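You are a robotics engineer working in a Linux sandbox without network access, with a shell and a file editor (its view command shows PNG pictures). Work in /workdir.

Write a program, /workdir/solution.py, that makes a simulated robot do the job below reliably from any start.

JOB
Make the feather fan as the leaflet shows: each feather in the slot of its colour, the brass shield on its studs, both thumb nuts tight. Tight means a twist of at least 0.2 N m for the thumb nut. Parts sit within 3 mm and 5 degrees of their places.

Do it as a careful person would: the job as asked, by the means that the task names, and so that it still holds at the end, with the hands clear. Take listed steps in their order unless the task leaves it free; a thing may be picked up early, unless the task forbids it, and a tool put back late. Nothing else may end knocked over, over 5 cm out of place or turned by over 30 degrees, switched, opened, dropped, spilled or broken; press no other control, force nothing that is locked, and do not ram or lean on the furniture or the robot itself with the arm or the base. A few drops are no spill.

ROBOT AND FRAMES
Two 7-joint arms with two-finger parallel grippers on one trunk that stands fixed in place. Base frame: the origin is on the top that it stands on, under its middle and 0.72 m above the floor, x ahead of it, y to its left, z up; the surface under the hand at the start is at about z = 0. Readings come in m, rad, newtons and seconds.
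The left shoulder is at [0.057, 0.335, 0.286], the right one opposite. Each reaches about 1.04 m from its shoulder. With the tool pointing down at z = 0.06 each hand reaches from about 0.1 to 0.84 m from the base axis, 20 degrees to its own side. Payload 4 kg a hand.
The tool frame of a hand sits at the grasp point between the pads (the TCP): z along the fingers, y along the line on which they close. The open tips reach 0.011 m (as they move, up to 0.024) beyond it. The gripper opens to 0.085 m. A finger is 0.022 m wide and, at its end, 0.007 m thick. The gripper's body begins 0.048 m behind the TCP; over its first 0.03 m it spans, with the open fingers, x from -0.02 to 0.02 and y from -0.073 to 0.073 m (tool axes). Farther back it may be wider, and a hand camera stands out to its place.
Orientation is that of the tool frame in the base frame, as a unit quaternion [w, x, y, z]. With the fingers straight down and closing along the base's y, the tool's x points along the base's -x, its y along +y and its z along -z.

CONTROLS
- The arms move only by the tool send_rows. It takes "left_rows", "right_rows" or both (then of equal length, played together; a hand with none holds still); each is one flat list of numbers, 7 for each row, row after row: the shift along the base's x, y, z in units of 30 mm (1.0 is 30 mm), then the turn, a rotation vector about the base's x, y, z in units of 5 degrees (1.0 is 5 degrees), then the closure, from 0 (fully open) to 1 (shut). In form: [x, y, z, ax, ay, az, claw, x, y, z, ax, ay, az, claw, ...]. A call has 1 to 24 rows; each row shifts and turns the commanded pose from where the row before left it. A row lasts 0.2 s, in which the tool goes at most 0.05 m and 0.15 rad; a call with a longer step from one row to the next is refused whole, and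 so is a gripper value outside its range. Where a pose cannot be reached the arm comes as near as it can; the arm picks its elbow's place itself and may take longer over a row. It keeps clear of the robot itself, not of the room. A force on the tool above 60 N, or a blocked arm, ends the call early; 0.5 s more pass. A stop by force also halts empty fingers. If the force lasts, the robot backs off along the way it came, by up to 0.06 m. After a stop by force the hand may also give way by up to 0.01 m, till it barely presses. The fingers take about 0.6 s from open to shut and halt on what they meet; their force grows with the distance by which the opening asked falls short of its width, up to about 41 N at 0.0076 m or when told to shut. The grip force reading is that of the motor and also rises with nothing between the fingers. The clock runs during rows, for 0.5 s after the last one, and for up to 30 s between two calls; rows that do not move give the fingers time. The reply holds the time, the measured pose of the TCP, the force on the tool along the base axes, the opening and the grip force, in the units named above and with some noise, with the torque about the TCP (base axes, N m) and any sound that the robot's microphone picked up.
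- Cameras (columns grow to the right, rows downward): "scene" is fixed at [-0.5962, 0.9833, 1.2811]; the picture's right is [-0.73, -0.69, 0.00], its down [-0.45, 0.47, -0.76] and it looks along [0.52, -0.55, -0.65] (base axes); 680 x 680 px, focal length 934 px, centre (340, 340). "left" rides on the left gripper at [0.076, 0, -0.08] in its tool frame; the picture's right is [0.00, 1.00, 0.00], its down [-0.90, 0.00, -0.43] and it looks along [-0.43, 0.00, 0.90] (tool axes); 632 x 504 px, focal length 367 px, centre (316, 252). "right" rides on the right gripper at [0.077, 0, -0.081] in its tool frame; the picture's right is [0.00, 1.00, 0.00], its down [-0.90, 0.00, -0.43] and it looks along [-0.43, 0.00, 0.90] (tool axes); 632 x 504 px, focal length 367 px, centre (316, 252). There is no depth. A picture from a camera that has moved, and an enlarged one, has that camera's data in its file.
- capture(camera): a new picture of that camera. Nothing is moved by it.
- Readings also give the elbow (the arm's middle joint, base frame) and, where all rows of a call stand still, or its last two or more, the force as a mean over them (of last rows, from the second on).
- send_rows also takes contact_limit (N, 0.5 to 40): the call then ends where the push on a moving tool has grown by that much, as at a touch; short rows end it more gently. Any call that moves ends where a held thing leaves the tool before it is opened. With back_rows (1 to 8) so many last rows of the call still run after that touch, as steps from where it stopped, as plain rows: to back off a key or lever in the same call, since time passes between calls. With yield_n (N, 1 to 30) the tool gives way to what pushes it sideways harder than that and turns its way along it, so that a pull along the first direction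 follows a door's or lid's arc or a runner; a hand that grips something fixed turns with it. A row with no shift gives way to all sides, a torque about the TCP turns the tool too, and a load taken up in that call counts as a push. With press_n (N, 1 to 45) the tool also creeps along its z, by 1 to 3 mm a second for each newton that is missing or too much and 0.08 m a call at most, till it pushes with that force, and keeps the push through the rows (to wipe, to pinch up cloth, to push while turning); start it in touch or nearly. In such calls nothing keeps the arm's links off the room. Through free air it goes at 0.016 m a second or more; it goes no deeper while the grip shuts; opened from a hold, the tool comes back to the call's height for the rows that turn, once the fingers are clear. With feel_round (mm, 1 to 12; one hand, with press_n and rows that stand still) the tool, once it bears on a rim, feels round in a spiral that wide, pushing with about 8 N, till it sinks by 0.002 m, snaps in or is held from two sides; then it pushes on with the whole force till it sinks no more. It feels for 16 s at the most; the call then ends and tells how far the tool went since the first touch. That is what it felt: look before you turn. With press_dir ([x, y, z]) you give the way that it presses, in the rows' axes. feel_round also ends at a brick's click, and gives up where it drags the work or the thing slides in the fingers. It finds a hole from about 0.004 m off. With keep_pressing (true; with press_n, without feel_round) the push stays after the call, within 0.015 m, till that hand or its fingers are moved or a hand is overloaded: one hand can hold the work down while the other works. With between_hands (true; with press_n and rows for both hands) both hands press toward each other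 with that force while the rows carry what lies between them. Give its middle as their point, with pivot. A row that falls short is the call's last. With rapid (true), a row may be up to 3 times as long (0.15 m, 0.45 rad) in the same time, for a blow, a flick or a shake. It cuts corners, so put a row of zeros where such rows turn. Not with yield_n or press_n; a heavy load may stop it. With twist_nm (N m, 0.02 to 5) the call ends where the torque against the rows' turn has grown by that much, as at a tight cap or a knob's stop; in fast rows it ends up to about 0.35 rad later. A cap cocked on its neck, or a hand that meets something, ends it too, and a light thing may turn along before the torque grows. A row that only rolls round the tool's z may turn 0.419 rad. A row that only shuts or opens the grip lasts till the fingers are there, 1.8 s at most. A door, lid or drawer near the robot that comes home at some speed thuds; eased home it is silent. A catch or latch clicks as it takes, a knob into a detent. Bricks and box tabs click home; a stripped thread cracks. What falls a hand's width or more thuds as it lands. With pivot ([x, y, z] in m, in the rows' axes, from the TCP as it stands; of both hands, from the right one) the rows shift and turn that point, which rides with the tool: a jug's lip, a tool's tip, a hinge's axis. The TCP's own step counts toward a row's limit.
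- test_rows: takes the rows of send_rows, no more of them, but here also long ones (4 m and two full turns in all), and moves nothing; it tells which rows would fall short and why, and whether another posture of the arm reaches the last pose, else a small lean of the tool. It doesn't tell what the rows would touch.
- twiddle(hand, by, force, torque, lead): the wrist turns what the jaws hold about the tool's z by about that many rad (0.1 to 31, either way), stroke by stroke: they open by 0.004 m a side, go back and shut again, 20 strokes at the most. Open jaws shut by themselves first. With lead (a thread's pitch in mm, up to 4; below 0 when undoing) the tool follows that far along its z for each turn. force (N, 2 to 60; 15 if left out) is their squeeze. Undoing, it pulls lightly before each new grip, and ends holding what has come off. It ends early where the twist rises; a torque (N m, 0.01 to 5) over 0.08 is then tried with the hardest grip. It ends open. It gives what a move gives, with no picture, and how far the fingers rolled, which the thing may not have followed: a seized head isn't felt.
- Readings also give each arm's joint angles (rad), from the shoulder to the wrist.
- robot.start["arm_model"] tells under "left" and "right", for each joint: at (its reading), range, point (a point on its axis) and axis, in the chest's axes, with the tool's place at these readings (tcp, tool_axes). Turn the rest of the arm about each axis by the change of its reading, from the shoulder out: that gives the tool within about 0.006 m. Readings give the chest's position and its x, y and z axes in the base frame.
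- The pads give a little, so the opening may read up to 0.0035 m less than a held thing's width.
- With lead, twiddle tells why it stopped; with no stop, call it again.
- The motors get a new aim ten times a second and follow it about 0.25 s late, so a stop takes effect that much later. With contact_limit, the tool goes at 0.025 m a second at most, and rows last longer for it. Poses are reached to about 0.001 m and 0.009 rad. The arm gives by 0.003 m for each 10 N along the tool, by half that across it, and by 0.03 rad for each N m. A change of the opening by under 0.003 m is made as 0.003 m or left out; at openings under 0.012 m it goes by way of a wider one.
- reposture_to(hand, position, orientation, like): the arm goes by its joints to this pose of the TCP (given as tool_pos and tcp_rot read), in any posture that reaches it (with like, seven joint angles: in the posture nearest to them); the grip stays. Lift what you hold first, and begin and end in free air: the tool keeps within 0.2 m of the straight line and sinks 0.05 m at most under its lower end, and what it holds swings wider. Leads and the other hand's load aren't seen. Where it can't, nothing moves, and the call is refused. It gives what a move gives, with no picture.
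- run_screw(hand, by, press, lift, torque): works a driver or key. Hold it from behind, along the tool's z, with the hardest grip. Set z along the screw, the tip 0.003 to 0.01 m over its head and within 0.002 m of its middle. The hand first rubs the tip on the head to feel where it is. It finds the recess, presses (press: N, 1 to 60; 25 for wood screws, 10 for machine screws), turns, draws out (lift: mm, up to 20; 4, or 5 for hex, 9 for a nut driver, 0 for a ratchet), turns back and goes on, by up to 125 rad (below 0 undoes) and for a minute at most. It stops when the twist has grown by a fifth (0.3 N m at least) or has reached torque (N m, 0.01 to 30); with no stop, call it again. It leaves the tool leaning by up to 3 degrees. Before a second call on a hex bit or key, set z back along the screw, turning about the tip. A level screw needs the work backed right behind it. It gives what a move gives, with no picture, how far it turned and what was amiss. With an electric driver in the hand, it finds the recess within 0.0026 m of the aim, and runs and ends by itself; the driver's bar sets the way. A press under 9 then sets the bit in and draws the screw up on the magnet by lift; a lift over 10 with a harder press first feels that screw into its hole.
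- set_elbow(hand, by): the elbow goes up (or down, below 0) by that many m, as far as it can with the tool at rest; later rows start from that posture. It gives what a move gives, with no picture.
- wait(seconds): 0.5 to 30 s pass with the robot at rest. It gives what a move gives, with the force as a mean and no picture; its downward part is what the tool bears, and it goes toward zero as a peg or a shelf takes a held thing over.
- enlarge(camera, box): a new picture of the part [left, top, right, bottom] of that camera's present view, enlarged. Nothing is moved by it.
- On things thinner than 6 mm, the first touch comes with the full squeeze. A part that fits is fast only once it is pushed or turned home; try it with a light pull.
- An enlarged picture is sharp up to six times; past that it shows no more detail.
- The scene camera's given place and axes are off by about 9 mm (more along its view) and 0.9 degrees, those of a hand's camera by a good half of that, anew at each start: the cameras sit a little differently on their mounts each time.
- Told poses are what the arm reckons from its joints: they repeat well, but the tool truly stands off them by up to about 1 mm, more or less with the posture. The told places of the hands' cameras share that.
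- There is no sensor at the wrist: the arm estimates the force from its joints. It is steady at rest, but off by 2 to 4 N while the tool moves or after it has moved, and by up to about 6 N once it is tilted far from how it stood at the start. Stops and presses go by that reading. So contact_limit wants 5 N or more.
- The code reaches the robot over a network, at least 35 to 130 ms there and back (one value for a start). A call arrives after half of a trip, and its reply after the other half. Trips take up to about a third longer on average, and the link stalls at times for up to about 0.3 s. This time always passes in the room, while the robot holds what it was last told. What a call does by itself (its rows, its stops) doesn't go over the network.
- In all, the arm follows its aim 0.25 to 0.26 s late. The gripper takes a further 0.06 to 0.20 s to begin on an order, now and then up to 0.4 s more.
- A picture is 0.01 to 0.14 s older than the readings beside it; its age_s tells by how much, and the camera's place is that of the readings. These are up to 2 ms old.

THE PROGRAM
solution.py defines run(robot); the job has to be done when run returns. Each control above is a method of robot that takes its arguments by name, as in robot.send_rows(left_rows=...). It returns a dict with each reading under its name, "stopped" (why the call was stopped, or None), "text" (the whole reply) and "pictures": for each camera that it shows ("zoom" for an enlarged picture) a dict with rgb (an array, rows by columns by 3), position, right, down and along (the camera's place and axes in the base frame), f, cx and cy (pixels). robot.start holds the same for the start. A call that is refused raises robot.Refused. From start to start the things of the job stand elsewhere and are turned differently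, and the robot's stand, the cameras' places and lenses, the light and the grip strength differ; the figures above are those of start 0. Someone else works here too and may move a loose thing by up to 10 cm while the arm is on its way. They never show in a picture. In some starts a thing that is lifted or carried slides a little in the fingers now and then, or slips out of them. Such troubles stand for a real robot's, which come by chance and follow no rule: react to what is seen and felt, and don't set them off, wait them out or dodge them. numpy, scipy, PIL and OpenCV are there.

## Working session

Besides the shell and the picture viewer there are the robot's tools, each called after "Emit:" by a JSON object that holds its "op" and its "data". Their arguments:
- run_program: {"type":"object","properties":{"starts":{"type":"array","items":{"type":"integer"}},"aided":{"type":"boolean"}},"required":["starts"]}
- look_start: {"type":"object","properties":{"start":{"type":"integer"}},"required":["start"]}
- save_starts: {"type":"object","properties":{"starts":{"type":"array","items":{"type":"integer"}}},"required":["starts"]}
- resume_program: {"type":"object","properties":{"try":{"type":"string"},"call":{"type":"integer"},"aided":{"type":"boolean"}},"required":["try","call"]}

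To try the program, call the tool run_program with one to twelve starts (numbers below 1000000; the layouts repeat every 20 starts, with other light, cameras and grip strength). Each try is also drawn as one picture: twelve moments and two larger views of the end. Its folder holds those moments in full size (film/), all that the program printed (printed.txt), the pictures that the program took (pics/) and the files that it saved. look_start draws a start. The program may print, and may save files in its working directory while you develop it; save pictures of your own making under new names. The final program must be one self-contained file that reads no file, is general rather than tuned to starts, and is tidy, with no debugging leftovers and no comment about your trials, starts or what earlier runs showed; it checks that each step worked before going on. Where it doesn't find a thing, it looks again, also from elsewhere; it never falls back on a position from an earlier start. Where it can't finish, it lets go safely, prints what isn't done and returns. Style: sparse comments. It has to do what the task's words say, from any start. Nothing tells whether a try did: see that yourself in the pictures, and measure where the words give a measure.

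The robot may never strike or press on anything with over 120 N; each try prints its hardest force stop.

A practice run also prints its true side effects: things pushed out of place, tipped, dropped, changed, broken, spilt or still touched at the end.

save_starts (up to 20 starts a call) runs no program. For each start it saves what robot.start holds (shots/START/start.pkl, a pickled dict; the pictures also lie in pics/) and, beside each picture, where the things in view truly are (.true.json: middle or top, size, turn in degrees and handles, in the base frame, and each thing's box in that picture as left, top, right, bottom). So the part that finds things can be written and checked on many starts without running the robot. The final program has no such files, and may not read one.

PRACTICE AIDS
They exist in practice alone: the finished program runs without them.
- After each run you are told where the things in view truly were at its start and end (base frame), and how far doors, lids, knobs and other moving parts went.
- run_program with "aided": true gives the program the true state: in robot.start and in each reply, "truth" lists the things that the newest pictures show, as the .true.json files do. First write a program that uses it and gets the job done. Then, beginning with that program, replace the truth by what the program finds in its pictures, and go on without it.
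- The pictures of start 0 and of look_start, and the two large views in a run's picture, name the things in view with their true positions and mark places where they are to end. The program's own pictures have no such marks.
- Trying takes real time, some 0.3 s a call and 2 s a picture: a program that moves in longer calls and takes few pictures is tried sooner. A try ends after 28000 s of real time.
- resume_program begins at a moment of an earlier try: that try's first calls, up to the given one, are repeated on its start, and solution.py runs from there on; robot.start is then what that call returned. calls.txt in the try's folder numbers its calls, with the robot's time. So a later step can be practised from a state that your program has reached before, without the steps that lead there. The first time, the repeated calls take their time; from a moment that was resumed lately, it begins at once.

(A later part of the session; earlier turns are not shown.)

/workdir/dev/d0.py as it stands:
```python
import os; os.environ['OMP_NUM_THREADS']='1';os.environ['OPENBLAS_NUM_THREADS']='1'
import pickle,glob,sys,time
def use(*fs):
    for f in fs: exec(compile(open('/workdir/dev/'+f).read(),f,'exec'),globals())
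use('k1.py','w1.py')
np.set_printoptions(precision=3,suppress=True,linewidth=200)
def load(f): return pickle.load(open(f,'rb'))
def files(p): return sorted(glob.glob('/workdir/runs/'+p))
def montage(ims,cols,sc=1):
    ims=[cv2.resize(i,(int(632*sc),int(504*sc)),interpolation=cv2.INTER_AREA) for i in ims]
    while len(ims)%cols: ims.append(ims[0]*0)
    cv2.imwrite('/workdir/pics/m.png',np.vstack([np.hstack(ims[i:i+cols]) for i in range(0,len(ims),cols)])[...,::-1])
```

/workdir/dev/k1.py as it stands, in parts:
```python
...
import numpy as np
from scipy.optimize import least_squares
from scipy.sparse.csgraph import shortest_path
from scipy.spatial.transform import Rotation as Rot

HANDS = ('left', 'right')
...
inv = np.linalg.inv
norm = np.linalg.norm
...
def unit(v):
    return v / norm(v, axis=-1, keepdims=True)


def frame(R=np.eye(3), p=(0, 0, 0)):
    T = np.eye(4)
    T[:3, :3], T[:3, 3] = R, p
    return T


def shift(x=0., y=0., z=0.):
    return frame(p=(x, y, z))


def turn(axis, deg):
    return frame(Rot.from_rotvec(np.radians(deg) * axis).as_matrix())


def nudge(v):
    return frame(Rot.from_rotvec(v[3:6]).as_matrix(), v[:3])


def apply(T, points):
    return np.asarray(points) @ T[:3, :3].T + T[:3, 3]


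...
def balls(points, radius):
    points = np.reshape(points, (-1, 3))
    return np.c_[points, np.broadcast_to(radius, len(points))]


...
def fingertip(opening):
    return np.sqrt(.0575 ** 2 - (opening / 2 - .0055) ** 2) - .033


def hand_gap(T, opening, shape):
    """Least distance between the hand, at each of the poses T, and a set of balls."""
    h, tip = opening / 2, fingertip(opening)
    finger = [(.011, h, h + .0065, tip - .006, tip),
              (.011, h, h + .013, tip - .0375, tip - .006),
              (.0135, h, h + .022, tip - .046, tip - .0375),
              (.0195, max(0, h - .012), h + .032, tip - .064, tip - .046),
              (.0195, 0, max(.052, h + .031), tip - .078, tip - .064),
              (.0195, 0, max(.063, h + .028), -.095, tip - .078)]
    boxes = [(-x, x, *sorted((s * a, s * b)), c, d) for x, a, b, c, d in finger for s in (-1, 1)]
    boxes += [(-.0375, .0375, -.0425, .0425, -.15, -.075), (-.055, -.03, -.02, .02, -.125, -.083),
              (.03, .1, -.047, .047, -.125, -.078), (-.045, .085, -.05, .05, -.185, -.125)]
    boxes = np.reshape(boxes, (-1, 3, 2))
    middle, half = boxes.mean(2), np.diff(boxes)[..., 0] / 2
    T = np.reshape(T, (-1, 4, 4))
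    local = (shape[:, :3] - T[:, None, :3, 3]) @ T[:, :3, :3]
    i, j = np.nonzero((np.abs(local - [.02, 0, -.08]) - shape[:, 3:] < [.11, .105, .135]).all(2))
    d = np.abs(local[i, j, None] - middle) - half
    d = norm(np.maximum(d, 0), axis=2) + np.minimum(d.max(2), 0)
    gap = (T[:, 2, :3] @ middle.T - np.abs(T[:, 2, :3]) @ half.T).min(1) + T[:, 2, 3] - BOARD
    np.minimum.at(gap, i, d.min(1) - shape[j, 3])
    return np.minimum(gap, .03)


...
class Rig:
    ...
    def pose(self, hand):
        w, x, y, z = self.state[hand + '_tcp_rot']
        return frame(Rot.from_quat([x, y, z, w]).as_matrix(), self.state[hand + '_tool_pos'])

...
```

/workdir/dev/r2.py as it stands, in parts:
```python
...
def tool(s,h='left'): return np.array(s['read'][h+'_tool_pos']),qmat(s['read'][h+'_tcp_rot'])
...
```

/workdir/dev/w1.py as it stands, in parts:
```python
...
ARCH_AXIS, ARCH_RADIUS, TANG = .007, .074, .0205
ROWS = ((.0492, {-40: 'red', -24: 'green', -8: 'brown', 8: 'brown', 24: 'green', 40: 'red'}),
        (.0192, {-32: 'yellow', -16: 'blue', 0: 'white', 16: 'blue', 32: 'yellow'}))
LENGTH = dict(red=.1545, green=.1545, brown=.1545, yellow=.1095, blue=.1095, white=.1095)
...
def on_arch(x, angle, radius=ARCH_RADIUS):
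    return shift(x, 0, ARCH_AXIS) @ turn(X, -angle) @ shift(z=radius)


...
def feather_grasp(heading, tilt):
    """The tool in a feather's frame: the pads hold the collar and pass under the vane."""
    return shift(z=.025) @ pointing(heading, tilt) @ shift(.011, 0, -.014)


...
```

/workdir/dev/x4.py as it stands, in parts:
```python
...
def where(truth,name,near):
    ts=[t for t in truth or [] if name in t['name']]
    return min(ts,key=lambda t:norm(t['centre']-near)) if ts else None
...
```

```bash
cd /workdir/dev; cat > c2.py <<'E'
from d0 import *
from collections import defaultdict
D=defaultdict(list)
def grey(rgb):
    p=rgb[::4,::4].reshape(-1,3).astype(float); p=p[(p.min(1)>40)&(p.max(1)<250)]
    c=np.log(p)-np.log(p).mean(1,keepdims=True); m=np.array([.06,0,-.06])
    for r in (.2,.12,.08,.06,.06): m=c[norm(c-m,axis=1)<r].mean(0)
    return np.exp(m)
def at(p,X):
    d=np.c_[p['right'],p['down'],p['along']].T@(np.array(X)-p['position']); u,v=(p['f']*d[:2]/d[2]+[p['cx'],p['cy']]).astype(int)
    return np.median(p['rgb'][v-2:v+3,u-2:u+3].reshape(-1,3),0)
for d in files('016_*'):
    fs=sorted(glob.glob(d+'/shot_*survey_right.pkl')); p=load(fs[0])['pic']; g=grey(p['rgb'])
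    for k,Xp in dict(rack=(.3,-.266,.0315),rack_side=(.288,-.266,.02),brass=(.215,-.33,.02),brass2=(.21,-.25,.02),table=(.42,-.48,0),board=(.26,-.41,.009),vblue=(.3,-.359,.11),vyellow=(.3,-.29,.11),vwhite=(.38,-.32,.11)).items(): D[k].append(at(p,Xp)/g)
    p=load(sorted(glob.glob(d+'/shot_*cal_right.pkl'))[1])['pic']
    D['arch'].append(at(p,(.34,.095,.08))/g); D['marble'].append(at(p,(.29,.095,.031))/g)
    hsv=cv2.cvtColor((p['rgb']/g/255).astype(np.float32),cv2.COLOR_RGB2HSV)
    fs=sorted(glob.glob(d+'/shot_*survey_left.pkl'))
    if fs:
        p=load(fs[0])['pic']; g=grey(p['rgb'])
        for k,Xp in dict(vred=(.3,.397,.14),vgreen=(.38,.425,.11),nut=(.215,.349,.022)).items(): D[k].append(at(p,Xp)/g)
for k,v in D.items():
    v=np.array(v,np.float32); hsv=cv2.cvtColor(v[None]/255,cv2.COLOR_RGB2HSV)[0]; hsv[:,0]=(hsv[:,0]+60)%360-60
    print(k,len(v),np.percentile(hsv,[10,50,90],axis=0).T.round(2).tolist())
E
python c2.py; python -c "
from d0 import *
s=load(files('016_start14/shot_012*')[0]); print({k:v for k,v in s['pic'].items() if k!='rgb'}, s['pic']['rgb'].shape); print(s['truth'][:2]); print(s['info'].keys())"
```

```text
{'position': array([0.257, 0.55 , 0.144]), 'right': array([ 0.965,  0.263, -0.001]), 'down': array([ 0.101, -0.367,  0.925]), 'along': array([ 0.242, -0.892, -0.381]), 'f': 1697.3, 'cx': 311.4, 'cy': 166.5, 'age_s': 0.032} (504, 632, 3)
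[{'name': 'marble fan foot', 'centre': [0.31, 0.085, 0.045], 'size': [0.24, 0.13, 0.072], 'yaw': -90.0, 'tilt': 0, 'foot_top_z': [0.009, 0.081]}, {'name': 'red feather', 'centre': [0.291, 0.426, 0.173], 'size': [0.034, 0.012, 0.175], 'yaw': -90.0, 'tilt': 0, 'foot_top_z': [0.086, 0.261]}]
dict_keys(['colour', 'grasp', 'src', 'dst', 'angle', 'slot'])Traceback (most recent call last):
  File "/workdir/dev/c2.py", line 15, in <module>
    p=load(sorted(glob.glob(d+'/shot_*cal_right.pkl'))[1])['pic']
           ~~~~~~~~~~~~~~~~~~~~~~~~~~~~~~~~~~~~~~~~~~~^^^
IndexError: list index out of range
```

```bash
cd /workdir/dev; sed -i "s|^    p=load(sorted(glob.glob(d+'/shot_\*cal_right.pkl'))\[1\])|    if len(glob.glob(d+'/shot_*cal_right.pkl'))<2: continue\n&|" c2.py; python c2.py; for d in ../runs/015_* ../runs/016_*; do echo -n "$d $(ls $d/*cal_right* 2>/dev/null| wc -l) $(ls $d/*cal_left* 2>/dev/null| wc -l) $(ls $d/*over* 2>/dev/null| wc -l); "; done
```

```text
rack 12 [[32.73, 33.78, 34.6], [0.39, 0.41, 0.42], [0.6, 0.66, 0.74]]
rack_side 12 [[30.36, 34.39, 47.12], [0.06, 0.38, 0.43], [0.34, 0.39, 0.7]]
brass 12 [[39.57, 40.25, 41.16], [0.63, 0.64, 0.65], [0.44, 0.47, 0.53]]
brass2 12 [[41.35, 42.13, 42.92], [0.59, 0.6, 0.61], [0.56, 0.6, 0.66]]
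table 12 [[139.49, 143.26, 146.04], [0.28, 0.3, 0.31], [0.26, 0.28, 0.32]]
board 12 [[-0.79, 31.7, 79.7], [0.01, 0.02, 0.03], [0.42, 0.46, 0.52]]
vblue 12 [[218.92, 219.83, 225.02], [0.49, 0.65, 0.68], [0.32, 0.41, 0.49]]
vyellow 12 [[49.79, 52.49, 55.24], [0.52, 0.65, 0.68], [0.42, 0.49, 0.64]]
vwhite 12 [[215.54, 222.01, 248.48], [0.01, 0.05, 0.1], [0.47, 0.59, 0.78]]
arch 7 [[18.29, 19.76, 21.99], [0.32, 0.36, 0.43], [0.29, 0.3, 0.33]]
marble 7 [[207.31, 216.27, 226.07], [0.04, 0.06, 0.07], [0.54, 0.6, 0.64]]
vred 7 [[1.35, 2.37, 3.12], [0.65, 0.69, 0.72], [0.26, 0.28, 0.37]]
vgreen 7 [[133.39, 137.32, 137.75], [0.49, 0.5, 0.51], [0.23, 0.26, 0.33]]
nut 7 [[40.39, 40.67, 42.5], [0.43, 0.62, 0.63], [0.32, 0.42, 0.46]]
../runs/015_start1 3 4 1; ../runs/015_start4 3 4 1; ../runs/015_start5 3 4 8; ../runs/015_start6 3 4 14; ../runs/016_start1 3 4 9; ../runs/016_start10 0 0 0; ../runs/016_start11 1 0 0; ../runs/016_start12 1 0 0; ../runs/016_start13 3 4 13; ../runs/016_start14 3 4 18; ../runs/016_start15 1 0 0; ../runs/016_start4 3 4 3; ../runs/016_start5 3 4 1; ../runs/016_start7 1 0 0; ../runs/016_start8 3 4 3; ../runs/016_start9 3 4 1; 
```

```bash
cd /workdir/dev; cat > v1.py <<'E'


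# ---- seeing

# hue, its tolerance, and the least saturation
PAINTS = dict(red=(3, 11, .4), brown=(26, 6, .5), brass=(42, 8, .35), yellow=(52, 7, .35), green=(128, 22, .35),
              blue=(220, 20, .3))


def likeness(rgb, paint):
    hsv = cv2.cvtColor(np.float32(rgb).reshape(1, -1, 3), cv2.COLOR_RGB2HSV).reshape(rgb.shape)
    hue, saturation, value = np.moveaxis(hsv, -1, 0)
    if paint == 'dark':
        return np.clip(1.6 - 7 * value, 0, 1)
    if paint in ('white', 'grey'):
        return np.clip(1.8 - 6 * saturation, 0, 1) * np.clip(6 * value - .6, 0, 1)
    middle, tolerance, least = PAINTS[paint]
    off = ((hue - middle + 180) % 360 - 180) / tolerance
    return np.exp(-off ** 4) * np.clip(.5 + 4 * (saturation - least), 0, 1)


def colour_cast(rgb):
    pixels = rgb[::4, ::4].reshape(-1, 3).astype(float)
    tint = np.log(pixels[(pixels.min(1) > 30) & (pixels.max(1) < 250)])
    tint -= tint.mean(1, keepdims=True)
    grey = np.zeros(3)
    for reach in (.3, .2, .12, .08, .06, .06):
        grey = np.median(tint[norm(tint - grey, axis=1) < reach], 0)
    return np.exp(grey)


class Solid:
    """A convex piece of a part, or a flat mark on it that is seen from the side it faces."""

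    def __init__(self, points, paint=None, facing=None):
        self.points, self.paint, self.facing = np.reshape(points, (-1, 3)), paint, facing
        self.planes = None if facing is not None else np.unique(ConvexHull(self.points).equations.round(7), axis=0)

    def hides(self, eye, points):
        height = self.planes[:, :3] @ eye + self.planes[:, 3] + .0002
        slope = (points - eye) @ self.planes[:, :3].T
        cross = -height / np.where(np.abs(slope) < 1e-12, 1e-12, slope)
        return np.where(slope < 0, cross, 0).max(1) < np.where(slope >= 0, cross, 1).min(1)


def lathe(*profile):
    return np.array([[r * np.cos(a), r * np.sin(a), z] for r, z in profile for a in np.arange(24) * np.pi / 12])


def box(xs, ys, zs):
    return np.array(list(product(xs, ys, zs)))


def mark(T, points, paint):
    return Solid(apply(T, points), paint, T[:3, 2])


class Picture:
    def __init__(self, data, mount, cast, screens=()):
        self.rgb = cv2.GaussianBlur(np.float32(data['rgb'] / cast / 255), None, .7)
        self.told = frame(Rot.from_matrix(np.c_[data['right'], data['down'], data['along']]).as_matrix(), data['position'])
        self.pose, self.screens = self.told @ mount, screens
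        self.f, self.centre = data['f'], np.array([data['cx'], data['cy']]) - .5
        self.size = np.array(self.rgb.shape[1::-1])
        self.likeness = cache(lambda paint: likeness(self.rgb, paint))

    def project(self, points):
        local = (points - self.pose[:3, 3]) @ self.pose[:3, :3]
        return self.f * local[..., :2] / np.maximum(local[..., 2:], 1e-3) + self.centre

    def at_height(self, pixels, z):
        rays = np.c_[(pixels - self.centre) / self.f, np.ones(len(pixels))] @ self.pose[:3, :3].T
        return self.pose[:3, 3] + rays * (z - self.pose[2, 3]) / np.minimum(rays[:, 2:], -.01)

    def within(self, pixels, margin=0):
        return ((pixels >= margin) & (pixels <= self.size - 1 - margin)).all(-1)

    def outline(self, solids, pose):
        """Points on the visible edges of the solids, their outward normals in the picture, and their solids."""
        eye, found = apply(inv(pose), self.pose[:3, 3]), []
        for index, solid in enumerate(solids):
            if solid.facing is None or unit(eye - solid.points.mean(0)) @ solid.facing > .15:
                pixels = self.project(apply(pose, solid.points))
                hull = cv2.convexHull(np.float32(pixels), returnPoints=False)[:, 0]
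                hull = np.r_[hull, hull[0]]
                sides = np.diff(pixels[hull], axis=0)
                way = np.r_[0, np.cumsum(norm(sides, axis=1))]
                n = int(np.clip(way[-1] / 7, 10, 80))
                spots = (np.arange(n) + .5) / n * way[-1]
                points = np.stack([np.interp(spots, way, axis) for axis in solid.points[hull].T], 1)
                normals = unit(sides[np.searchsorted(way, spots) - 1]) @ [[0, -1], [1, 0]]
                found.append(np.c_[points, normals, np.full(n, index)])
        found = np.vstack(found + [np.zeros((0, 6))])
        points = apply(pose, found[:, :3])
        seen = self.within(self.project(points), 4)
        for index, solid in enumerate(solids):
            if solid.facing is None:
                seen &= ~solid.hides(eye, found[:, :3]) | (found[:, 5] == index)
        for screen in self.screens:
            seen &= ~screen.hides(self.pose[:3, 3], points)
        return points[seen], found[seen, 3:5], found[seen, 5].astype(int)

    def edges(self, points, normals, reach, paints):
        """How much like the edge of a thing of that paint each place across the outline looks."""
        across = normals[:, None] * (reach[:, None] * np.linspace(-1, 1, BINS))[..., None]
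        line = np.float32(self.project(points)[:, None] + across)
        along = np.float32(normals[:, None, ::-1] * [-1, 1])
        rgb = sum(cv2.remap(self.rgb, line + k * along, None, cv2.INTER_LINEAR, borderMode=cv2.BORDER_REPLICATE)
                  for k in (-3, -1.5, 0, 1.5, 3)) / 5
        smooth = gaussian_filter1d(rgb, 3, axis=1, mode='nearest')
        step = 8 * norm(gaussian_filter1d(rgb, 3, axis=1, order=1, mode='nearest'), axis=2) / (smooth.mean(2) + .15)
        step /= step.max(1, keepdims=True) + .06
        inside = smooth[:, np.maximum(np.arange(BINS) - 9, 0)]
        for paint in set(paints) - {None}:
            step[paints == paint] *= .3 + .7 * likeness(inside[paints == paint], paint)
        return step


BINS = 121


def align(pictures, solids, pose, spread, pivot=None, trust=.3):
    """Fits a part's outline to the pictures. spread tells how far it may be off, along and about the axes of
    the pivot, in mm and degrees. Gives its pose and, for each solid, the share of its outline that was seen."""
    pivot = pose if pivot is None else pivot
    spread = np.array(spread) * np.repeat([.001, np.pi / 180], 3)
    moved = lambda change: pivot @ nudge(change * spread) @ inv(pivot) @ pose
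    paints, random = np.array([solid.paint for solid in solids]), np.random.default_rng(0)
    mean, scatter = np.zeros(6), np.eye(6)
    for _ in range(4):
        here, tables, slopes, owners = moved(mean), [], [], []
        for picture in pictures:
            points, normals, owner = picture.outline(solids, here)
            if len(points):
                steps = [picture.project(apply(moved(mean + d) @ inv(here), points)) for d in .01 * np.eye(6)]
                slope = ((np.array(steps) - picture.project(points)) * normals).sum(2).T * 100
                reach = np.maximum(3 * np.sqrt(((slope @ scatter) * slope).sum(1)), 9)
                tables.append(picture.edges(points, normals, reach, paints[owner]))
                slopes.append(slope / reach[:, None] * (BINS // 2))
                owners.append(owner)
        if not tables:
            return pose, np.zeros(len(solids))
        table, slope, owner, origin = np.pad(np.vstack(tables), ((0, 0), (1, 1))), np.vstack(slopes), np.hstack(owners), mean
        rows = np.arange(len(table))
        read = lambda change: table[rows, np.clip((change - origin) @ slope.T + BINS / 2 + 1, 0, BINS + 1).astype(int)]
        wide = scatter
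        for n in (3000, 600, 400, 300, 300):
            trials = np.vstack([mean, random.multivariate_normal(mean, scatter, n)])
            score = trust * read(trials).sum(1) - (trials ** 2).sum(1) / 2
            best = trials[np.argsort(-score)[:30]]
            mean, scatter = best[:15].mean(0), 1.5 * np.cov(best.T) + .02 * scatter
        scatter = 2 * scatter + .06 * wide
    seen = np.bincount(owner, read(mean), len(solids)) / (np.bincount(owner, minlength=len(solids)) + 2)
    return moved(mean), seen
E
sed -i 's/^from scipy.optimize import least_squares/from scipy.ndimage import gaussian_filter1d\n&/; s/^from scipy.spatial.transform/from scipy.spatial import ConvexHull\n&/' k1.py
python - <<'E'
s=open('k1.py').read()
old=s[s.index('def hand_gap'):s.index('    middle, half = boxes.mean(2)')]
new='''def hand_boxes(opening):
    h, tip = opening / 2, fingertip(opening)
    finger = [(.011, h, h + .0065, tip - .006, tip),
              (.011, h, h + .013, tip - .0375, tip - .006),
              (.0135, h, h + .022, tip - .046, tip - .0375),
              (.0195, max(0, h - .012), h + .032, tip - .064, tip - .046),
              (.0195, 0, max(.052, h + .031), tip - .078, tip - .064),
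              (.0195, 0, max(.063, h + .028), -.095, tip - .078)]
    boxes = [(-x, x, *sorted((s * a, s * b)), c, d) for x, a, b, c, d in finger for s in (-1, 1)]
    boxes += [(-.0375, .0375, -.0425, .0425, -.15, -.075), (-.055, -.03, -.02, .02, -.125, -.083),
              (.03, .1, -.047, .047, -.125, -.078), (-.045, .085, -.05, .05, -.185, -.125)]
    return np.reshape(boxes, (-1, 3, 2))


def hand_gap(T, opening, shape):
    """Least distance between the hand, at each of the poses T, and a set of balls."""
    boxes = hand_boxes(opening)
'''
open('k1.py','w').write(s.replace(old,new))
E
cat > v2.py <<'E'


DOTS = [mark(on_arch(x - .007, angle, .0752), lathe((.0032, 0)), colour) for x, row in ROWS for angle, colour in row.items()]
SLOT_MARKS = [mark(on_arch(x, angle), box((-.0032, .0032), (-.0042, .0042), [0]), 'dark') for x, row in ROWS for angle in row]
DOT_CENTRES = np.array([dot.points.mean(0) for dot in DOTS])
TANG_SOLID = Solid(np.vstack([box((-.0026, .0026), (-.0036, .0036), (.003 - TANG, .003)),
                              box((-.0013, .0013), (-.0023, .0023), [-TANG])]), 'grey')
COLLAR = {c: Solid(lathe((.0046, .0025), (.006, .0045), (.006, .0255), (.0028, .03)), c) for c in LENGTH}
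E
cat >> d0.py <<'E'
use('v1.py','v2.py')
from functools import cache
@cache
def cast_of(d,h):
    fs=sorted(glob.glob(d+'/shot_*survey_'+h+'.pkl')) or sorted(glob.glob(d+'/shot_*lying*.pkl'))
    return colour_cast(load(fs[0])['pic']['rgb'])
def pic(f,mount=np.eye(4)):
    s=load(f); h=s['cam']; T=s['tool'][h]
    scr=[Solid(apply(T,box(*b)+[0,0,0])) for b in hand_boxes(s['opening'][h])[:10]+[-.0005,.0005]]
    p=Picture(s['pic'],mount,cast_of(os.path.dirname(f),h),scr); p.s=s; p.tool=T; return p
def draw(p,solids,pose,col=(0,255,255),im=None,gain=1.4):
    im=np.clip(p.rgb*255*gain,0,255).astype(np.uint8) if im is None else im
    for u in p.project(p.outline(solids,pose)[0]): cv2.circle(im,tuple((u*16).astype(int)),20,col,-1,cv2.LINE_AA,4)
    return im
def vec(T): return np.r_[T[:3,3]*1000,np.degrees(Rot.from_matrix(T[:3,:3]).as_rotvec())]
E
cat > c3.py <<'E'
from d0 import *
M={}; ims=[]; t0=time.time()
for d in files('01[56]_*'):
  for h in HANDS:
    fs=sorted(glob.glob(d+'/shot_*cal_'+h+'.pkl'))
    if len(fs)<3: continue
    ps=[pic(f) for f in fs]; F0=shift(.31,.085); obs=[]; sn=[]
    for p in ps:
        F,seen=align([p],DOTS,F0,(5,5,4,1,1,1),F0@shift(.03,0,.075)); obs.append(p.project(apply(F,DOT_CENTRES))); sn.append(seen.mean())
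        if len(ims)<12: ims.append(draw(p,DOTS+SLOT_MARKS,F))
    def res(x):
        F=F0@nudge(np.r_[x[6:9],0,0,x[9]]); r=[]
        for p,o in zip(ps,obs): p.pose=p.told@nudge(x[:6]); r.append((p.project(apply(F,DOT_CENTRES))-o)/p.f*230)
        return np.r_[np.ravel(r),x[:3]*30,x[3:6]*20,x[8]*2000]
    o=least_squares(res,np.zeros(10),x_scale=.01); x=o.x; M[d,h]=nudge(x[:6])
    print(d[-11:],h[0],'mount',vec(M[d,h]).round(2),'foot',(x[6:9]*1000).round(2),'%.2f'%np.degrees(x[9]),'rms %.3f'%np.sqrt(np.mean(o.fun[:-7]**2)),np.round(sn,2))
pickle.dump(M,open('mounts.pkl','wb')); montage(ims,4,.7); print(time.time()-t0)
E
python c3.py
```

```text
/015_start1 l mount [ 0.7   1.01  3.09  0.24 -0.06  0.15] foot [-0.14  0.14 -0.03] -0.02 rms 0.150 [0.51 0.47 0.45 0.42]
/015_start1 r mount [ 1.43  6.89 -3.71 -0.06  0.14  0.01] foot [ 1.46 -0.86  0.14] -0.20 rms 0.075 [0.53 0.47 0.52]
/015_start4 l mount [-4.57  0.17 -1.12  0.83  0.85  0.08] foot [ 1.82  0.37 -0.29] -0.25 rms 1.326 [0.52 0.47 0.43 0.18]
/015_start4 r mount [-1.59  1.14  2.87  0.45  0.26 -0.19] foot [-0.17 -0.64 -0.1 ] 0.25 rms 0.106 [0.53 0.48 0.5 ]
/015_start5 l mount [ 0.03 -1.28 -4.28  0.1  -0.04  0.18] foot [ 0.3  -0.29 -0.19] 0.09 rms 0.094 [0.53 0.49 0.45 0.41]
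/015_start5 r mount [ 0.04  4.1   0.32  0.07 -0.01 -0.04] foot [ 0.21  0.27 -0.03] -0.17 rms 0.099 [0.53 0.49 0.52]
/015_start6 l mount [ 6.6  -4.65  9.16  0.36 -0.02  0.23] foot [-0.75 -0.39 -0.2 ] 0.20 rms 0.122 [0.54 0.48 0.44 0.39]
/015_start6 r mount [-0.72 -0.3   6.48  0.41  0.16 -0.12] foot [-1.16 -0.28 -0.01] -0.03 rms 0.031 [0.54 0.48 0.52]
/016_start1 l mount [ 0.49  1.03  3.18  0.22 -0.03 -0.07] foot [-0.07  0.26 -0.04] 0.21 rms 0.077 [0.51 0.47 0.45 0.42]
/016_start1 r mount [ 1.4   6.66 -3.88  0.03  0.23 -0.26] foot [ 0.9  -0.99  0.  ] 0.12 rms 0.126 [0.53 0.47 0.52]
016_start13 l mount [-1.62 -1.74  1.03  0.16  0.19 -0.1 ] foot [-0.7  -0.72 -0.29] 0.08 rms 0.163 [0.53 0.47 0.44 0.42]
016_start13 r mount [ 1.91 -8.26 -2.11  0.32  0.02 -0.06] foot [-1.02 -1.26 -0.06] -0.14 rms 0.038 [0.53 0.48 0.51]
016_start14 l mount [ 2.27 -1.12 -1.64  0.   -0.24 -0.5 ] foot [-0.87  0.34 -0.07] 0.14 rms 0.094 [0.52 0.48 0.45 0.42]
016_start14 r mount [-7.64  0.18  4.31  0.08 -0.21  0.07] foot [-0.87  0.1   0.08] 0.09 rms 0.052 [0.54 0.48 0.51]
/016_start4 l mount [-3.45  0.62 -1.27  0.93  0.54 -0.08] foot [ 1.98  0.24 -0.29] -0.12 rms 1.250 [0.52 0.47 0.44 0.18]
/016_start4 r mount [-1.51  1.17  3.07  0.38  0.25 -0.24] foot [-0.02 -0.33 -0.02] 0.31 rms 0.089 [0.53 0.48 0.5 ]
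/016_start5 l mount [-0.02 -1.57 -4.27  0.02 -0.02  0.08] foot [ 0.26 -0.21 -0.13] 0.22 rms 0.078 [0.55 0.49 0.46 0.41]
/016_start5 r mount [-0.19  4.88  0.67  0.11  0.04 -0.2 ] foot [ 0.74  0.07 -0.19] -0.02 rms 0.093 [0.53 0.49 0.51]
/016_start8 l mount [-2.22  4.42 -1.97 -0.2  -0.17  0.22] foot [-0.04  0.13 -0.13] -0.24 rms 0.068 [0.54 0.49 0.46 0.43]
/016_start8 r mount [ 3.83 -0.75  2.38 -0.05  0.14 -0.21] foot [0.57 0.57 0.01] -0.10 rms 0.033 [0.53 0.49 0.51]
/016_start9 l mount [ 3.27 -1.35  8.24  0.18 -0.09  0.44] foot [-0.83 -0.22 -0.19] -0.32 rms 0.130 [0.53 0.49 0.44 0.42]
/016_start9 r mount [ 5.12 -4.62  7.29  0.21  0.18  0.11] foot [-0.99  0.29  0.16] 0.22 rms 0.076 [0.54 0.48 0.49]
5.162424325942993
```

View /workdir/pics/m.png

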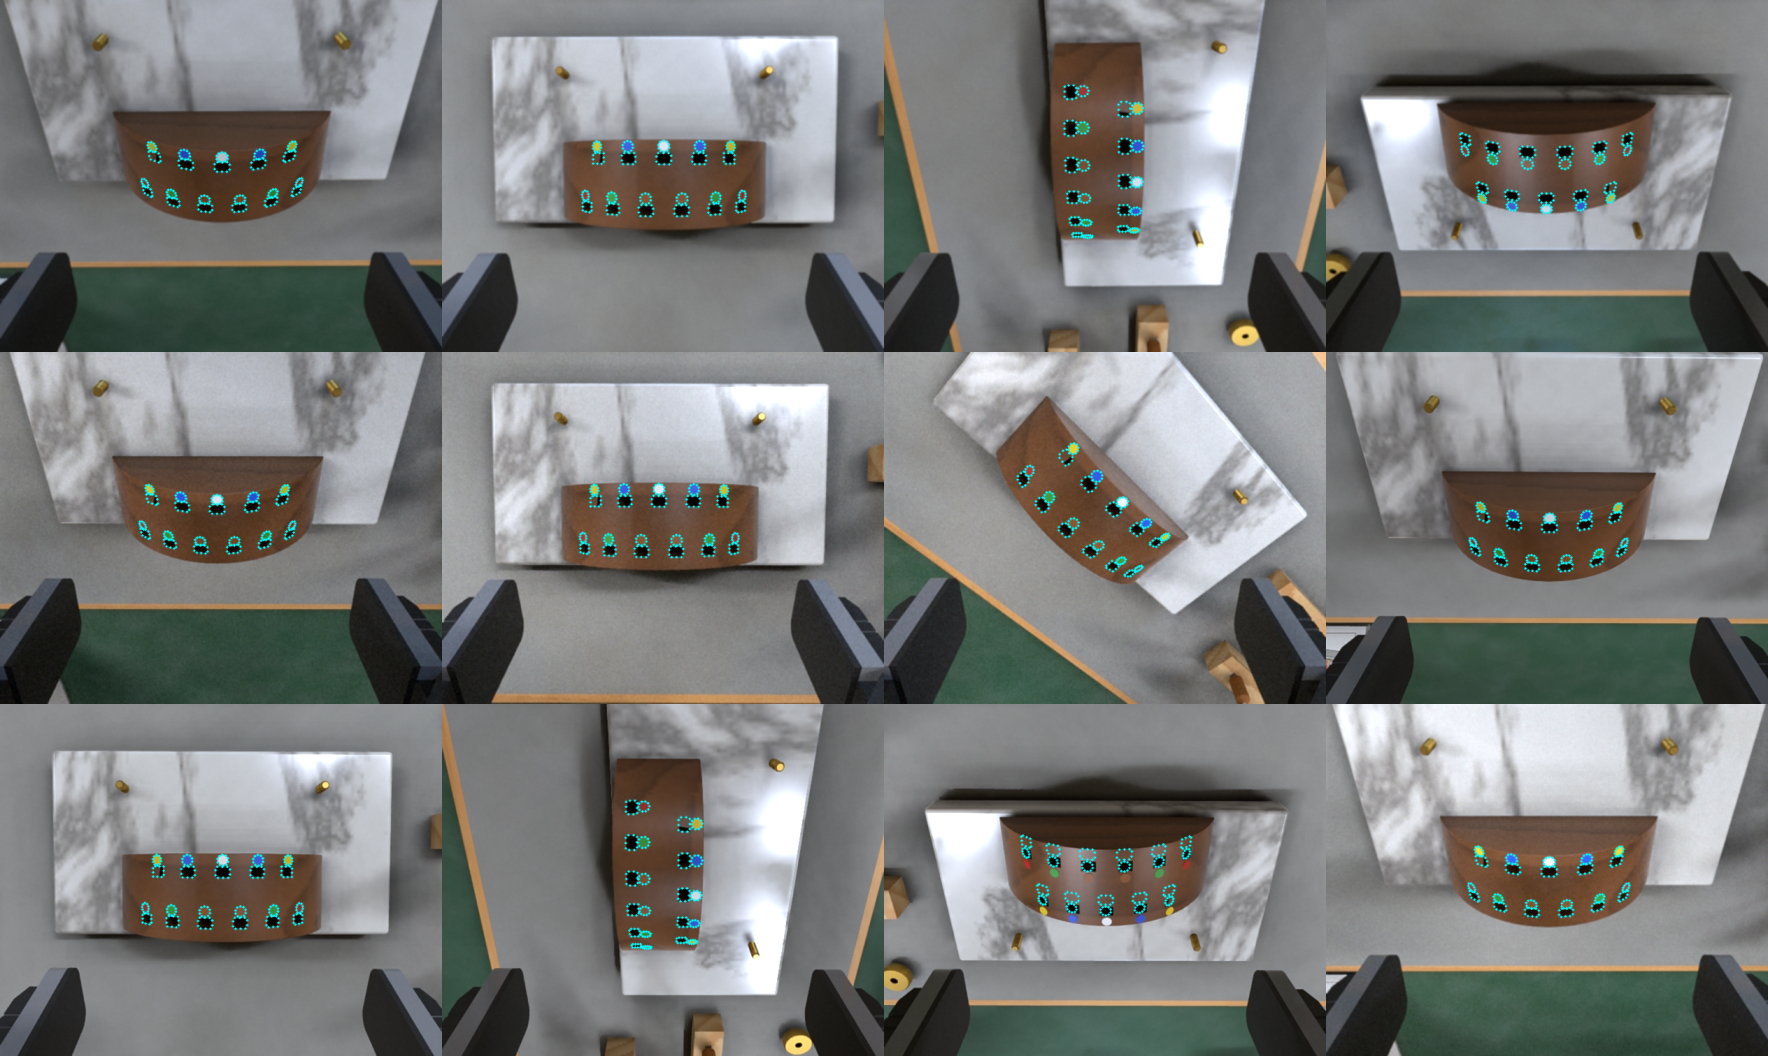

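```bash
cd /workdir/dev; cat > c4.py <<'E'
from d0 import *
M=load('mounts.pkl'); ims=[]; R=[]
for d in files('01[56]_*'):
  if d.endswith('start4'): continue
  for f in sorted(glob.glob(d+'/shot_*_lift.pkl')+glob.glob(d+'/shot_*_over.pkl')):
    if 'shield' in f: continue
    s=load(f); h=s['cam']
    if s['opening'][h]<.011 or not s['info']: continue
    p=pic(f,M[d,h]); c=s['info']['colour']; g=s['info']['grasp']; F0=p.tool@inv(feather_grasp(*g))
    piv=F0@shift(z=.019)@turn(Z,g[0]); sol=[TANG_SOLID,COLLAR[c]]
    F,seen=align([p],sol,F0,(1.5,.5,2,.5,3,1),piv)
    ts=[t for t in s['truth'] if t['name']==c+' feather']; mid=[0,0,(LENGTH[c]-TANG)/2]
    t=min(ts,key=lambda t:norm(t['centre']-apply(F0,mid))); e0=piv[:3,:3].T@(t['centre']-apply(F0,mid))*1000; e1=piv[:3,:3].T@(t['centre']-apply(F,mid))*1000
    v=vec(inv(piv)@F@inv(F0)@piv); R.append((norm(e0),v,e1,g))
    if norm(e0)>3.2 or norm(e1)>4: print(f[-29:-4],c[:3],g,'fit',v.round(1),'nom',e0.round(1),'err',e1.round(1),seen.round(2)); ims.append(draw(p,sol,F))
    elif len(R)%25==0: ims.append(draw(p,sol,F))
ok=[r for r in R if r[0]<2]; print(len(ok),len(R))
for sel in (lambda g:g[0]%180 in(15,165),lambda g:g[0]%180 not in(15,165)):
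    V=np.array([r[1] for r in ok if sel(r[3])]); E=np.array([r[2] for r in ok if sel(r[3])]); print(len(V),'fit',V.mean(0),V.std(0),'err',E.mean(0),E.std(0))
montage(ims[:20],5,.6)
E
python c4.py
```

```text
/016_start1/shot_054_lift yel (45, 35) fit [ 2.7 -0.8 -2.5 -0.2 -0.4 -0.4] nom [ 2.5  1.6 -3.8] err [-0.   2.3 -1.3] [0.56 0.21]
/016_start1/shot_057_over yel (45, 35) fit [ 0.  -0.7 -2.1 -0.3  1.1 -0.1] nom [ 4.8  0.8 -4.1] err [ 4.3  1.4 -1.9] [0.5  0.23]
/016_start1/shot_063_over blu (195, 30) fit [-0.  -0.5 -1.3 -0.2 -0.6  0.1] nom [ 2.9  0.4 -2.7] err [ 3.2  0.8 -1.4] [0.36 0.48]
/016_start8/shot_027_over bro (195, 30) fit [ 0.   0.  -0.6 -0.   0.9  0.2] nom [ 4.2  0.2 -2. ] err [ 3.4  0.1 -1.4] [0.44 0.56]
/016_start9/shot_015_over red (-75, 42) fit [-0.5 -0.1 -2.1  0.2  2.7  0.3] nom [ 6.9 -0.3 -3.9] err [ 5.1 -0.  -1.7] [0.51 0.67]
103 125
37 fit [ 0.598 -0.129 -0.129 -0.082 -0.947  0.163] [0.38  0.598 0.599 0.357 0.726 0.199] err [ 0.356  0.335 -0.275] [0.629 0.656 0.471]
66 fit [ 0.626 -0.235 -0.281 -0.058 -0.896 -0.083] [0.497 0.44  0.592 0.381 0.656 0.424] err [ 0.01   0.143 -0.268] [0.828 0.596 0.565]
```

View /workdir/pics/m.png

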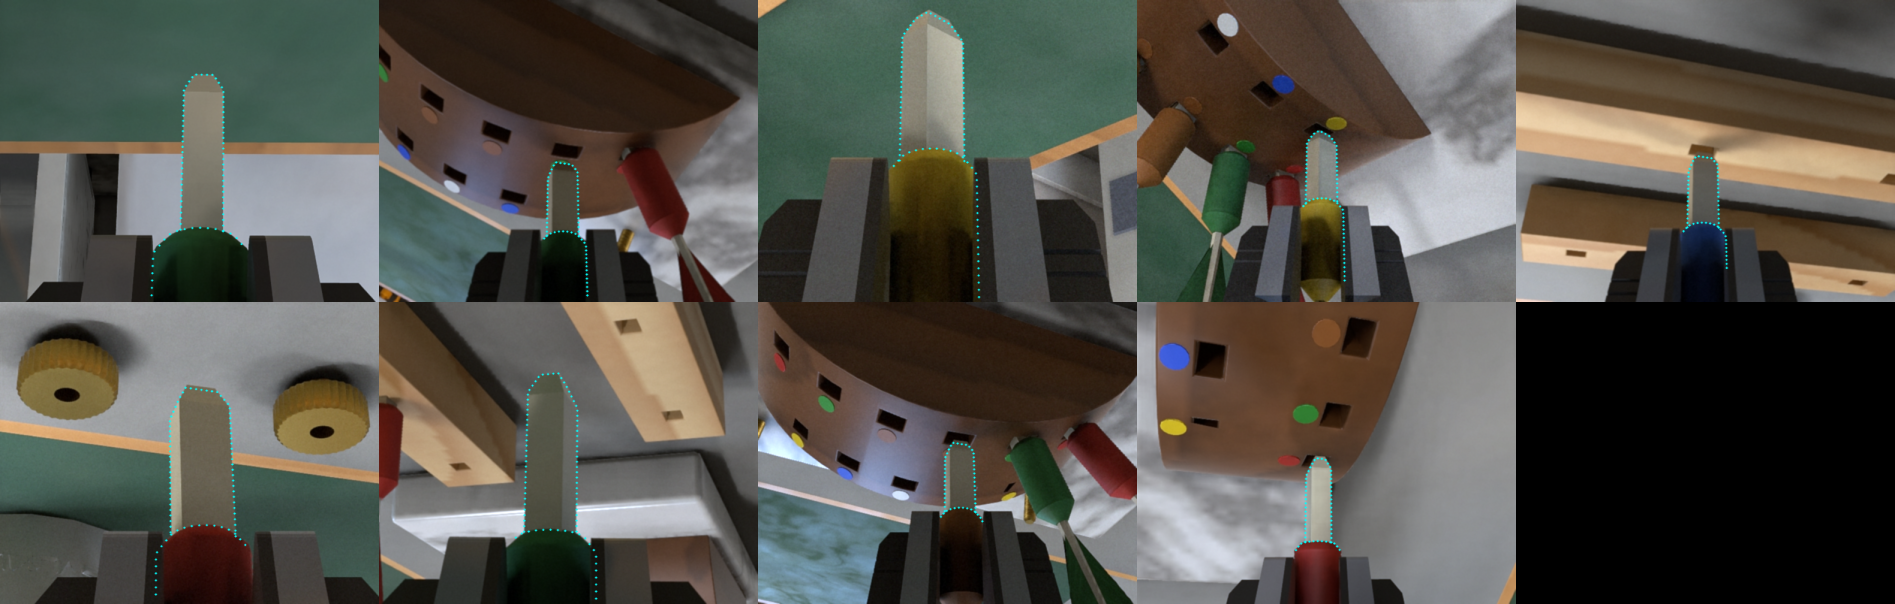

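```bash
cd /workdir/dev; cat > c5.py <<'E'
from d0 import *
M=load('mounts.pkl'); ims=[]; R=[]
for d in files('01[56]_*'):
  if d.endswith('start4'): continue
  grp={}
  for f in sorted(glob.glob(d+'/shot_*_lift.pkl')+glob.glob(d+'/shot_*_over.pkl')+glob.glob(d+'/shot_*_off.pkl')):
    if 'shield' in f or 'nut' in f: continue
    s=load(f); h=s['cam']
    if s['opening'][h]<.011 or not s['info']: continue
    p=pic(f,M[d,h]); c=s['info']['colour']; g=s['info']['grasp']; F0=p.tool@inv(feather_grasp(*g))
    p.screens=[Solid(apply(p.tool,box((-.0115,.0115),(-.03,.03),(-.02,.0245))))]
    tip=apply(F0,[0,0,-TANG]); z=unit(tip-p.pose[:3,3]); x=unit(np.cross(p.tool[:3,1],z)); piv=frame(np.c_[x,np.cross(z,x),z],tip); sol=[TANG_SOLID,COLLAR[c]]
    F,seen=align([p],sol,F0,(2,1,.01,.5,4,.5),piv,trust=1)
    ts=[t for t in s['truth'] if t['name']==c+' feather']; mid=[0,0,(LENGTH[c]-TANG)/2]
    t=min(ts,key=lambda t:norm(t['centre']-apply(F0,mid))); e0=(F0@turn(Z,g[0]))[:3,:3].T@(t['centre']-apply(F0,mid))*1000
    v=vec(inv(piv)@F@inv(F0)@piv); grp.setdefault((c,g,tuple(s['info']['src'][:2,3])),[]).append((v,e0,seen))
    if len(ims)<15 and 'lift' in f and np.random.random()<.3: ims.append(draw(p,sol,F))
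  for k,L in grp.items():
    print(d[-7:],k[0][:3],k[1],' | '.join('%5.2f %5.2f %5.1f  (%4.1f %4.1f)'%(v[0],v[1],v[4],e[0],e[2]) for v,e,s in L))
montage(ims[:20],5,.6)
E
python c5.py
```

```text
_start1 bro (180, 30)  0.79 -0.95   6.1  ( 0.3 -1.6) |  0.56 -1.50   2.4  ( 0.7 -0.1)
_start5 bro (180, 30)  0.04 -0.41   7.0  (-1.8 -0.5) |  0.04 -0.52   4.5  (-2.0 -0.2)
_start5 gre (180, 30) -0.05 -0.14   5.9  (-0.1  0.0) |  0.23 -0.08   5.7  (-0.5 -0.2)
_start5 bro (180, 30) -0.34 -0.36   3.2  (-0.7  0.1) | -0.65 -0.21   3.7  ( 0.2  0.9)
_start5 gre (90, 35) -0.09 -0.51   8.8  (-0.2 -1.3) | -0.56 -0.73   1.2  ( 0.3 -0.4)
_start5 red (150, 33)  0.41  0.40   8.5  ( 0.4 -1.6) | -0.02 -0.24   2.0  (-0.1 -0.5)
_start5 red (210, 33)  0.34  0.23   8.6  ( 0.3 -1.0) |  0.17  0.10   3.2  (-0.1 -0.6)
_start5 yel (-90, 35) -0.08  0.24  10.5  (-0.3 -1.0) | -0.75  0.28   2.4  (-0.9  0.2)
_start5 yel (30, 33) -2.38 -0.93   1.7  ( 0.6 -1.2) | -0.28 -1.07   0.6  (-0.2 -0.7)
_start6 bro (180, 30)  0.63 -0.15   8.5  (-1.8 -1.0) |  1.09 -0.26   3.1  (-1.5 -0.9)
_start6 gre (180, 30) -0.12 -0.79   7.0  ( 1.2 -0.7) | -0.13 -0.50   3.8  ( 1.2  0.0)
_start6 bro (180, 30) -0.93  0.35   2.7  ( 1.2 -0.4) |  0.98  0.05   4.6  ( 1.0 -0.2)
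_start6 gre (90, 35) -0.18  1.61   9.0  (-0.5 -0.8) | -0.87  1.20   2.6  (-1.3 -0.5)
_start6 red (150, 33) -0.51  1.23   9.4  (-0.7 -1.4) | -1.09  0.78   2.1  (-0.7 -1.1)
_start6 red (210, 33) -1.11 -0.17   5.4  (-0.1  0.2) | -1.16  0.25   1.7  (-0.1 -0.4)
_start6 yel (-90, 35) -0.17 -0.54   7.6  ( 0.7 -1.3) | -0.47 -0.35   2.5  ( 1.1 -0.5)
_start6 yel (30, 33) -0.64  0.09   2.6  ( 0.9 -0.7) |  0.24 -0.20  -1.1  (-0.0 -0.3)
_start6 blu (180, 22) -1.14  0.59  -0.3  ( 0.6 -0.8) | -0.93  0.60  -2.0  ( 0.3 -0.7)
_start6 blu (15, 25) -2.06 -0.12   0.2  ( 0.3  2.2) | -1.38 -0.20   1.8  ( 0.6  1.2)
_start6 yel (-30, 33) -0.13 -0.06   6.6  ( 0.1 -1.0) |  0.00 -0.01   0.6  ( 0.1 -0.8)
_start6 blu (-90, 35) -0.40 -1.58   6.3  ( 0.0 -0.6) | -0.36 -1.42   1.6  ( 0.7 -0.2)
_start6 blu (0, 30) -0.16 -0.90   1.8  (-0.4  0.1) |  0.09 -0.23  -0.6  ( 0.2 -0.4)
_start6 whi (0, 25) -2.96 -0.76   2.1  ( 2.6 -0.5) | -1.03 -1.21   4.8  ( 2.2  0.1)
_start1 red (-75, 42) -0.04 -0.24   4.5  (-0.8 -0.9) |  0.14 -0.09   0.9  (-0.3 -0.2) | -0.02 -0.06   1.2  (-0.4 -0.2)
_start1 gre (195, 30) -0.56 -0.66   4.6  ( 0.7 -0.0) | -0.65 -1.00   1.1  ( 1.7  0.2) | -0.87 -0.96   0.9  ( 1.2 -0.6)
_start1 bro (195, 30) -0.61 -0.11   4.0  ( 1.0 -0.4) | -0.57 -0.79   1.3  (-0.0 -0.4) | -0.51 -0.05   0.7  ( 0.5  0.1)
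_start1 bro (195, 30)  0.22 -0.25   5.0  ( 0.2 -1.5) |  0.39 -0.66   1.1  ( 0.8 -1.4) | -0.55 -0.14   1.4  ( 0.7 -1.0)
_start1 gre (-105, 42)  0.17 -0.90   3.0  ( 0.6 -0.9) |  0.26 -0.42   2.3  ( 0.5 -0.9) |  0.13 -0.25   1.2  (-0.8 -1.0)
_start1 red (195, 30) -0.21 -0.63   3.5  (-0.5 -0.8) |  0.27 -0.60   0.1  (-0.3 -1.1) |  1.03 -0.64   1.6  (-1.0 -0.3)
_start1 yel (-105, 42)  0.43 -0.07   2.2  (-0.4 -0.6) |  0.64 -0.37  -0.5  (-0.7 -1.4) |  0.62 -0.61   0.8  (-0.3 -1.0)
_start1 yel (45, 35)  0.73 -0.72  -0.2  ( 2.5 -3.8) |  0.82 -0.74   2.5  ( 3.3 -2.8) |  2.19 -0.94   3.9  ( 4.8 -4.1)
_start1 blu (195, 30) -0.26 -0.38   2.6  ( 1.7 -0.9) |  2.20 -0.61   2.3  ( 3.7 -2.8) | -0.36 -0.61   0.2  ( 2.9 -2.7)
start13 red (-75, 42) -0.74  0.53   4.8  ( 1.3 -0.6) | -0.05  0.15  -0.5  ( 0.9 -1.1) | -0.18  0.03   1.6  ( 0.7 -1.1)
start13 gre (195, 30) -0.83  0.67   3.5  (-0.2  0.1) | -0.91  0.55   1.0  (-0.2  0.6) | -0.90  0.35   1.5  (-0.5  0.2)
start13 bro (195, 30) -0.88  0.68   3.5  ( 0.6 -0.1) | -0.45  0.62   1.4  ( 0.6 -0.2) | -0.67  0.75   2.0  ( 0.3 -0.5)
start13 bro (195, 30) -0.14  0.33   2.4  (-0.7 -0.3) | -0.05  0.40   1.1  (-1.0 -0.6) |  0.05  0.04   1.3  (-0.3 -0.5)
start13 gre (-105, 42) -0.12 -0.30   6.3  ( 0.1 -0.9) | -0.06  0.13   2.6  (-0.6 -0.1) | -0.11 -0.88   2.1  (-0.1 -0.5)
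start13 red (195, 30)  0.00 -0.18   2.9  ( 0.5 -0.7) |  0.20  0.05  -0.1  ( 1.2 -0.9) | -0.02  0.02   1.0  ( 0.2 -0.6)
start13 yel (-105, 42) -0.54  0.84   2.3  (-0.3 -0.6) | -0.88  0.66   0.9  ( 0.2  0.1) | -0.58  0.43   2.4  ( 0.3 -0.5)
start13 yel (45, 35) -0.88 -1.11   1.5  (-1.0 -0.9) | -0.18 -0.04   0.8  ( 0.4  0.6) |  0.60 -0.60   0.8  (-0.4  0.0)
start13 blu (195, 30) -0.37  0.25   1.7  (-0.4 -0.2) |  0.08  0.27   0.8  (-0.1  0.1) |  0.03  0.03   1.1  (-0.6  0.2)
start13 blu (15, 25) -0.51 -0.86   3.8  ( 1.1  0.7) |  0.21 -0.89   0.2  ( 1.7  0.4) |  0.33 -0.87   1.0  ( 0.7 -0.1)
start13 yel (-45, 35) -1.64 -0.02   3.1  ( 0.8 -1.1) |  0.09 -0.13   1.2  ( 0.2 -1.1) | -0.15 -0.03   1.5  ( 0.2 -1.2)
start13 whi (165, 30) -0.03  0.85   4.8  (-0.2 -1.3) | -0.50  1.16   0.4  (-0.5 -0.8) |  0.16  0.92   1.9  (-0.7 -0.8)
start13 whi (15, 25)  1.05 -0.41   6.2  ( 2.2 -0.6) |  0.63 -0.39   0.9  ( 1.3 -1.3) |  0.40 -0.73   0.2  ( 2.4 -0.8)
start13 blu (-105, 42)  0.17 -0.17  -0.3  ( 0.4 -0.8)
start14 red (-75, 42)  0.22 -0.79   2.8  (-0.7 -1.4) |  0.69 -0.57  -0.4  (-1.3 -1.0) |  0.43 -0.58   0.3  (-1.4 -0.3)
start14 gre (195, 30) -0.70 -1.30   4.9  (-0.0 -0.2) |  0.29 -1.35   1.3  ( 1.8 -0.2) | -0.37 -1.62   0.6  ( 2.5 -0.1)
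start14 bro (195, 30) -0.90 -1.07   6.3  ( 0.5 -0.6) | -1.06 -1.38   1.6  ( 0.8 -0.2) | -1.07 -1.04   1.2  ( 0.2  0.4)
start14 bro (195, 30) -0.55 -1.30   4.4  ( 0.1 -0.7) | -0.13 -1.19   1.5  (-0.3 -1.2) |  0.69 -0.93   0.6  (-0.4 -1.1)
start14 gre (-105, 42) -0.61 -1.13   1.6  ( 0.7 -0.0) |  0.72 -0.72   1.7  (-0.3 -2.4) |  0.71 -0.35   1.3  (-0.5 -2.4)
start14 red (195, 30)  0.11 -1.34   4.6  ( 0.1 -2.2) |  0.39 -0.97   0.8  ( 0.1 -1.9) | -0.50 -1.02   2.6  (-0.2 -1.5)
start14 yel (-105, 42) -0.13 -1.07   4.5  ( 1.1 -1.0) | -0.87 -0.66   0.5  ( 1.1 -0.2) | -0.77 -1.29   2.0  ( 0.9 -1.0)
start14 yel (45, 35) -0.81  0.08   4.9  ( 0.6 -0.0) | -1.12  0.38   1.3  ( 0.6 -0.0) | -1.23  0.27   2.1  ( 1.1  0.4)
start14 blu (195, 30) -0.89 -0.29   0.3  ( 2.0 -1.6) |  0.09 -0.77   1.0  ( 2.0 -1.6) | -0.97 -0.54   2.8  ( 1.4 -2.0)
start14 blu (15, 25) -0.50  0.06   3.2  ( 0.7 -0.5) | -0.47 -0.05   2.3  ( 0.4 -0.3) | -0.61 -0.20   1.8  (-0.2  0.3)
start14 yel (-45, 35) -2.42 -0.24   2.4  (-0.2  0.1) |  0.54 -0.32  -0.1  (-0.2 -0.4) |  0.23  0.06  -0.0  (-0.7 -0.0)
start14 whi (165, 30) -0.58 -0.98   2.8  ( 0.7 -0.8) | -0.23 -1.53   1.0  ( 0.9 -0.9) | -0.78 -0.93   1.6  ( 1.1 -0.6)
start14 whi (15, 25) -1.67 -0.21   3.2  ( 1.3 -0.6)
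start14 blu (-105, 42)  0.53 -0.86   0.7  ( 0.4 -1.1)
_start8 red (-75, 42) -0.83  0.39   2.2  ( 2.6 -1.0) | -0.68  0.78   0.4  ( 2.9  0.3) | -1.13  0.56   1.1  ( 2.4  0.8)
_start8 gre (195, 30) -0.30  0.98   4.9  ( 0.4 -0.8) | -0.24  0.08   2.2  ( 0.7 -0.0) | -0.87  0.33   1.6  ( 1.4 -0.8)
_start8 bro (195, 30) -0.13  0.32   5.4  ( 0.4 -0.7) |  1.85  0.16   1.3  ( 4.6 -1.8) |  1.02 -0.00   0.6  ( 4.2 -2.0)
_start9 red (-75, 42) -0.44  0.06   2.0  ( 1.0 -0.3) |  3.12  0.20   5.7  ( 7.0 -4.1) |  3.29  0.05   7.3  ( 6.9 -3.9)
```

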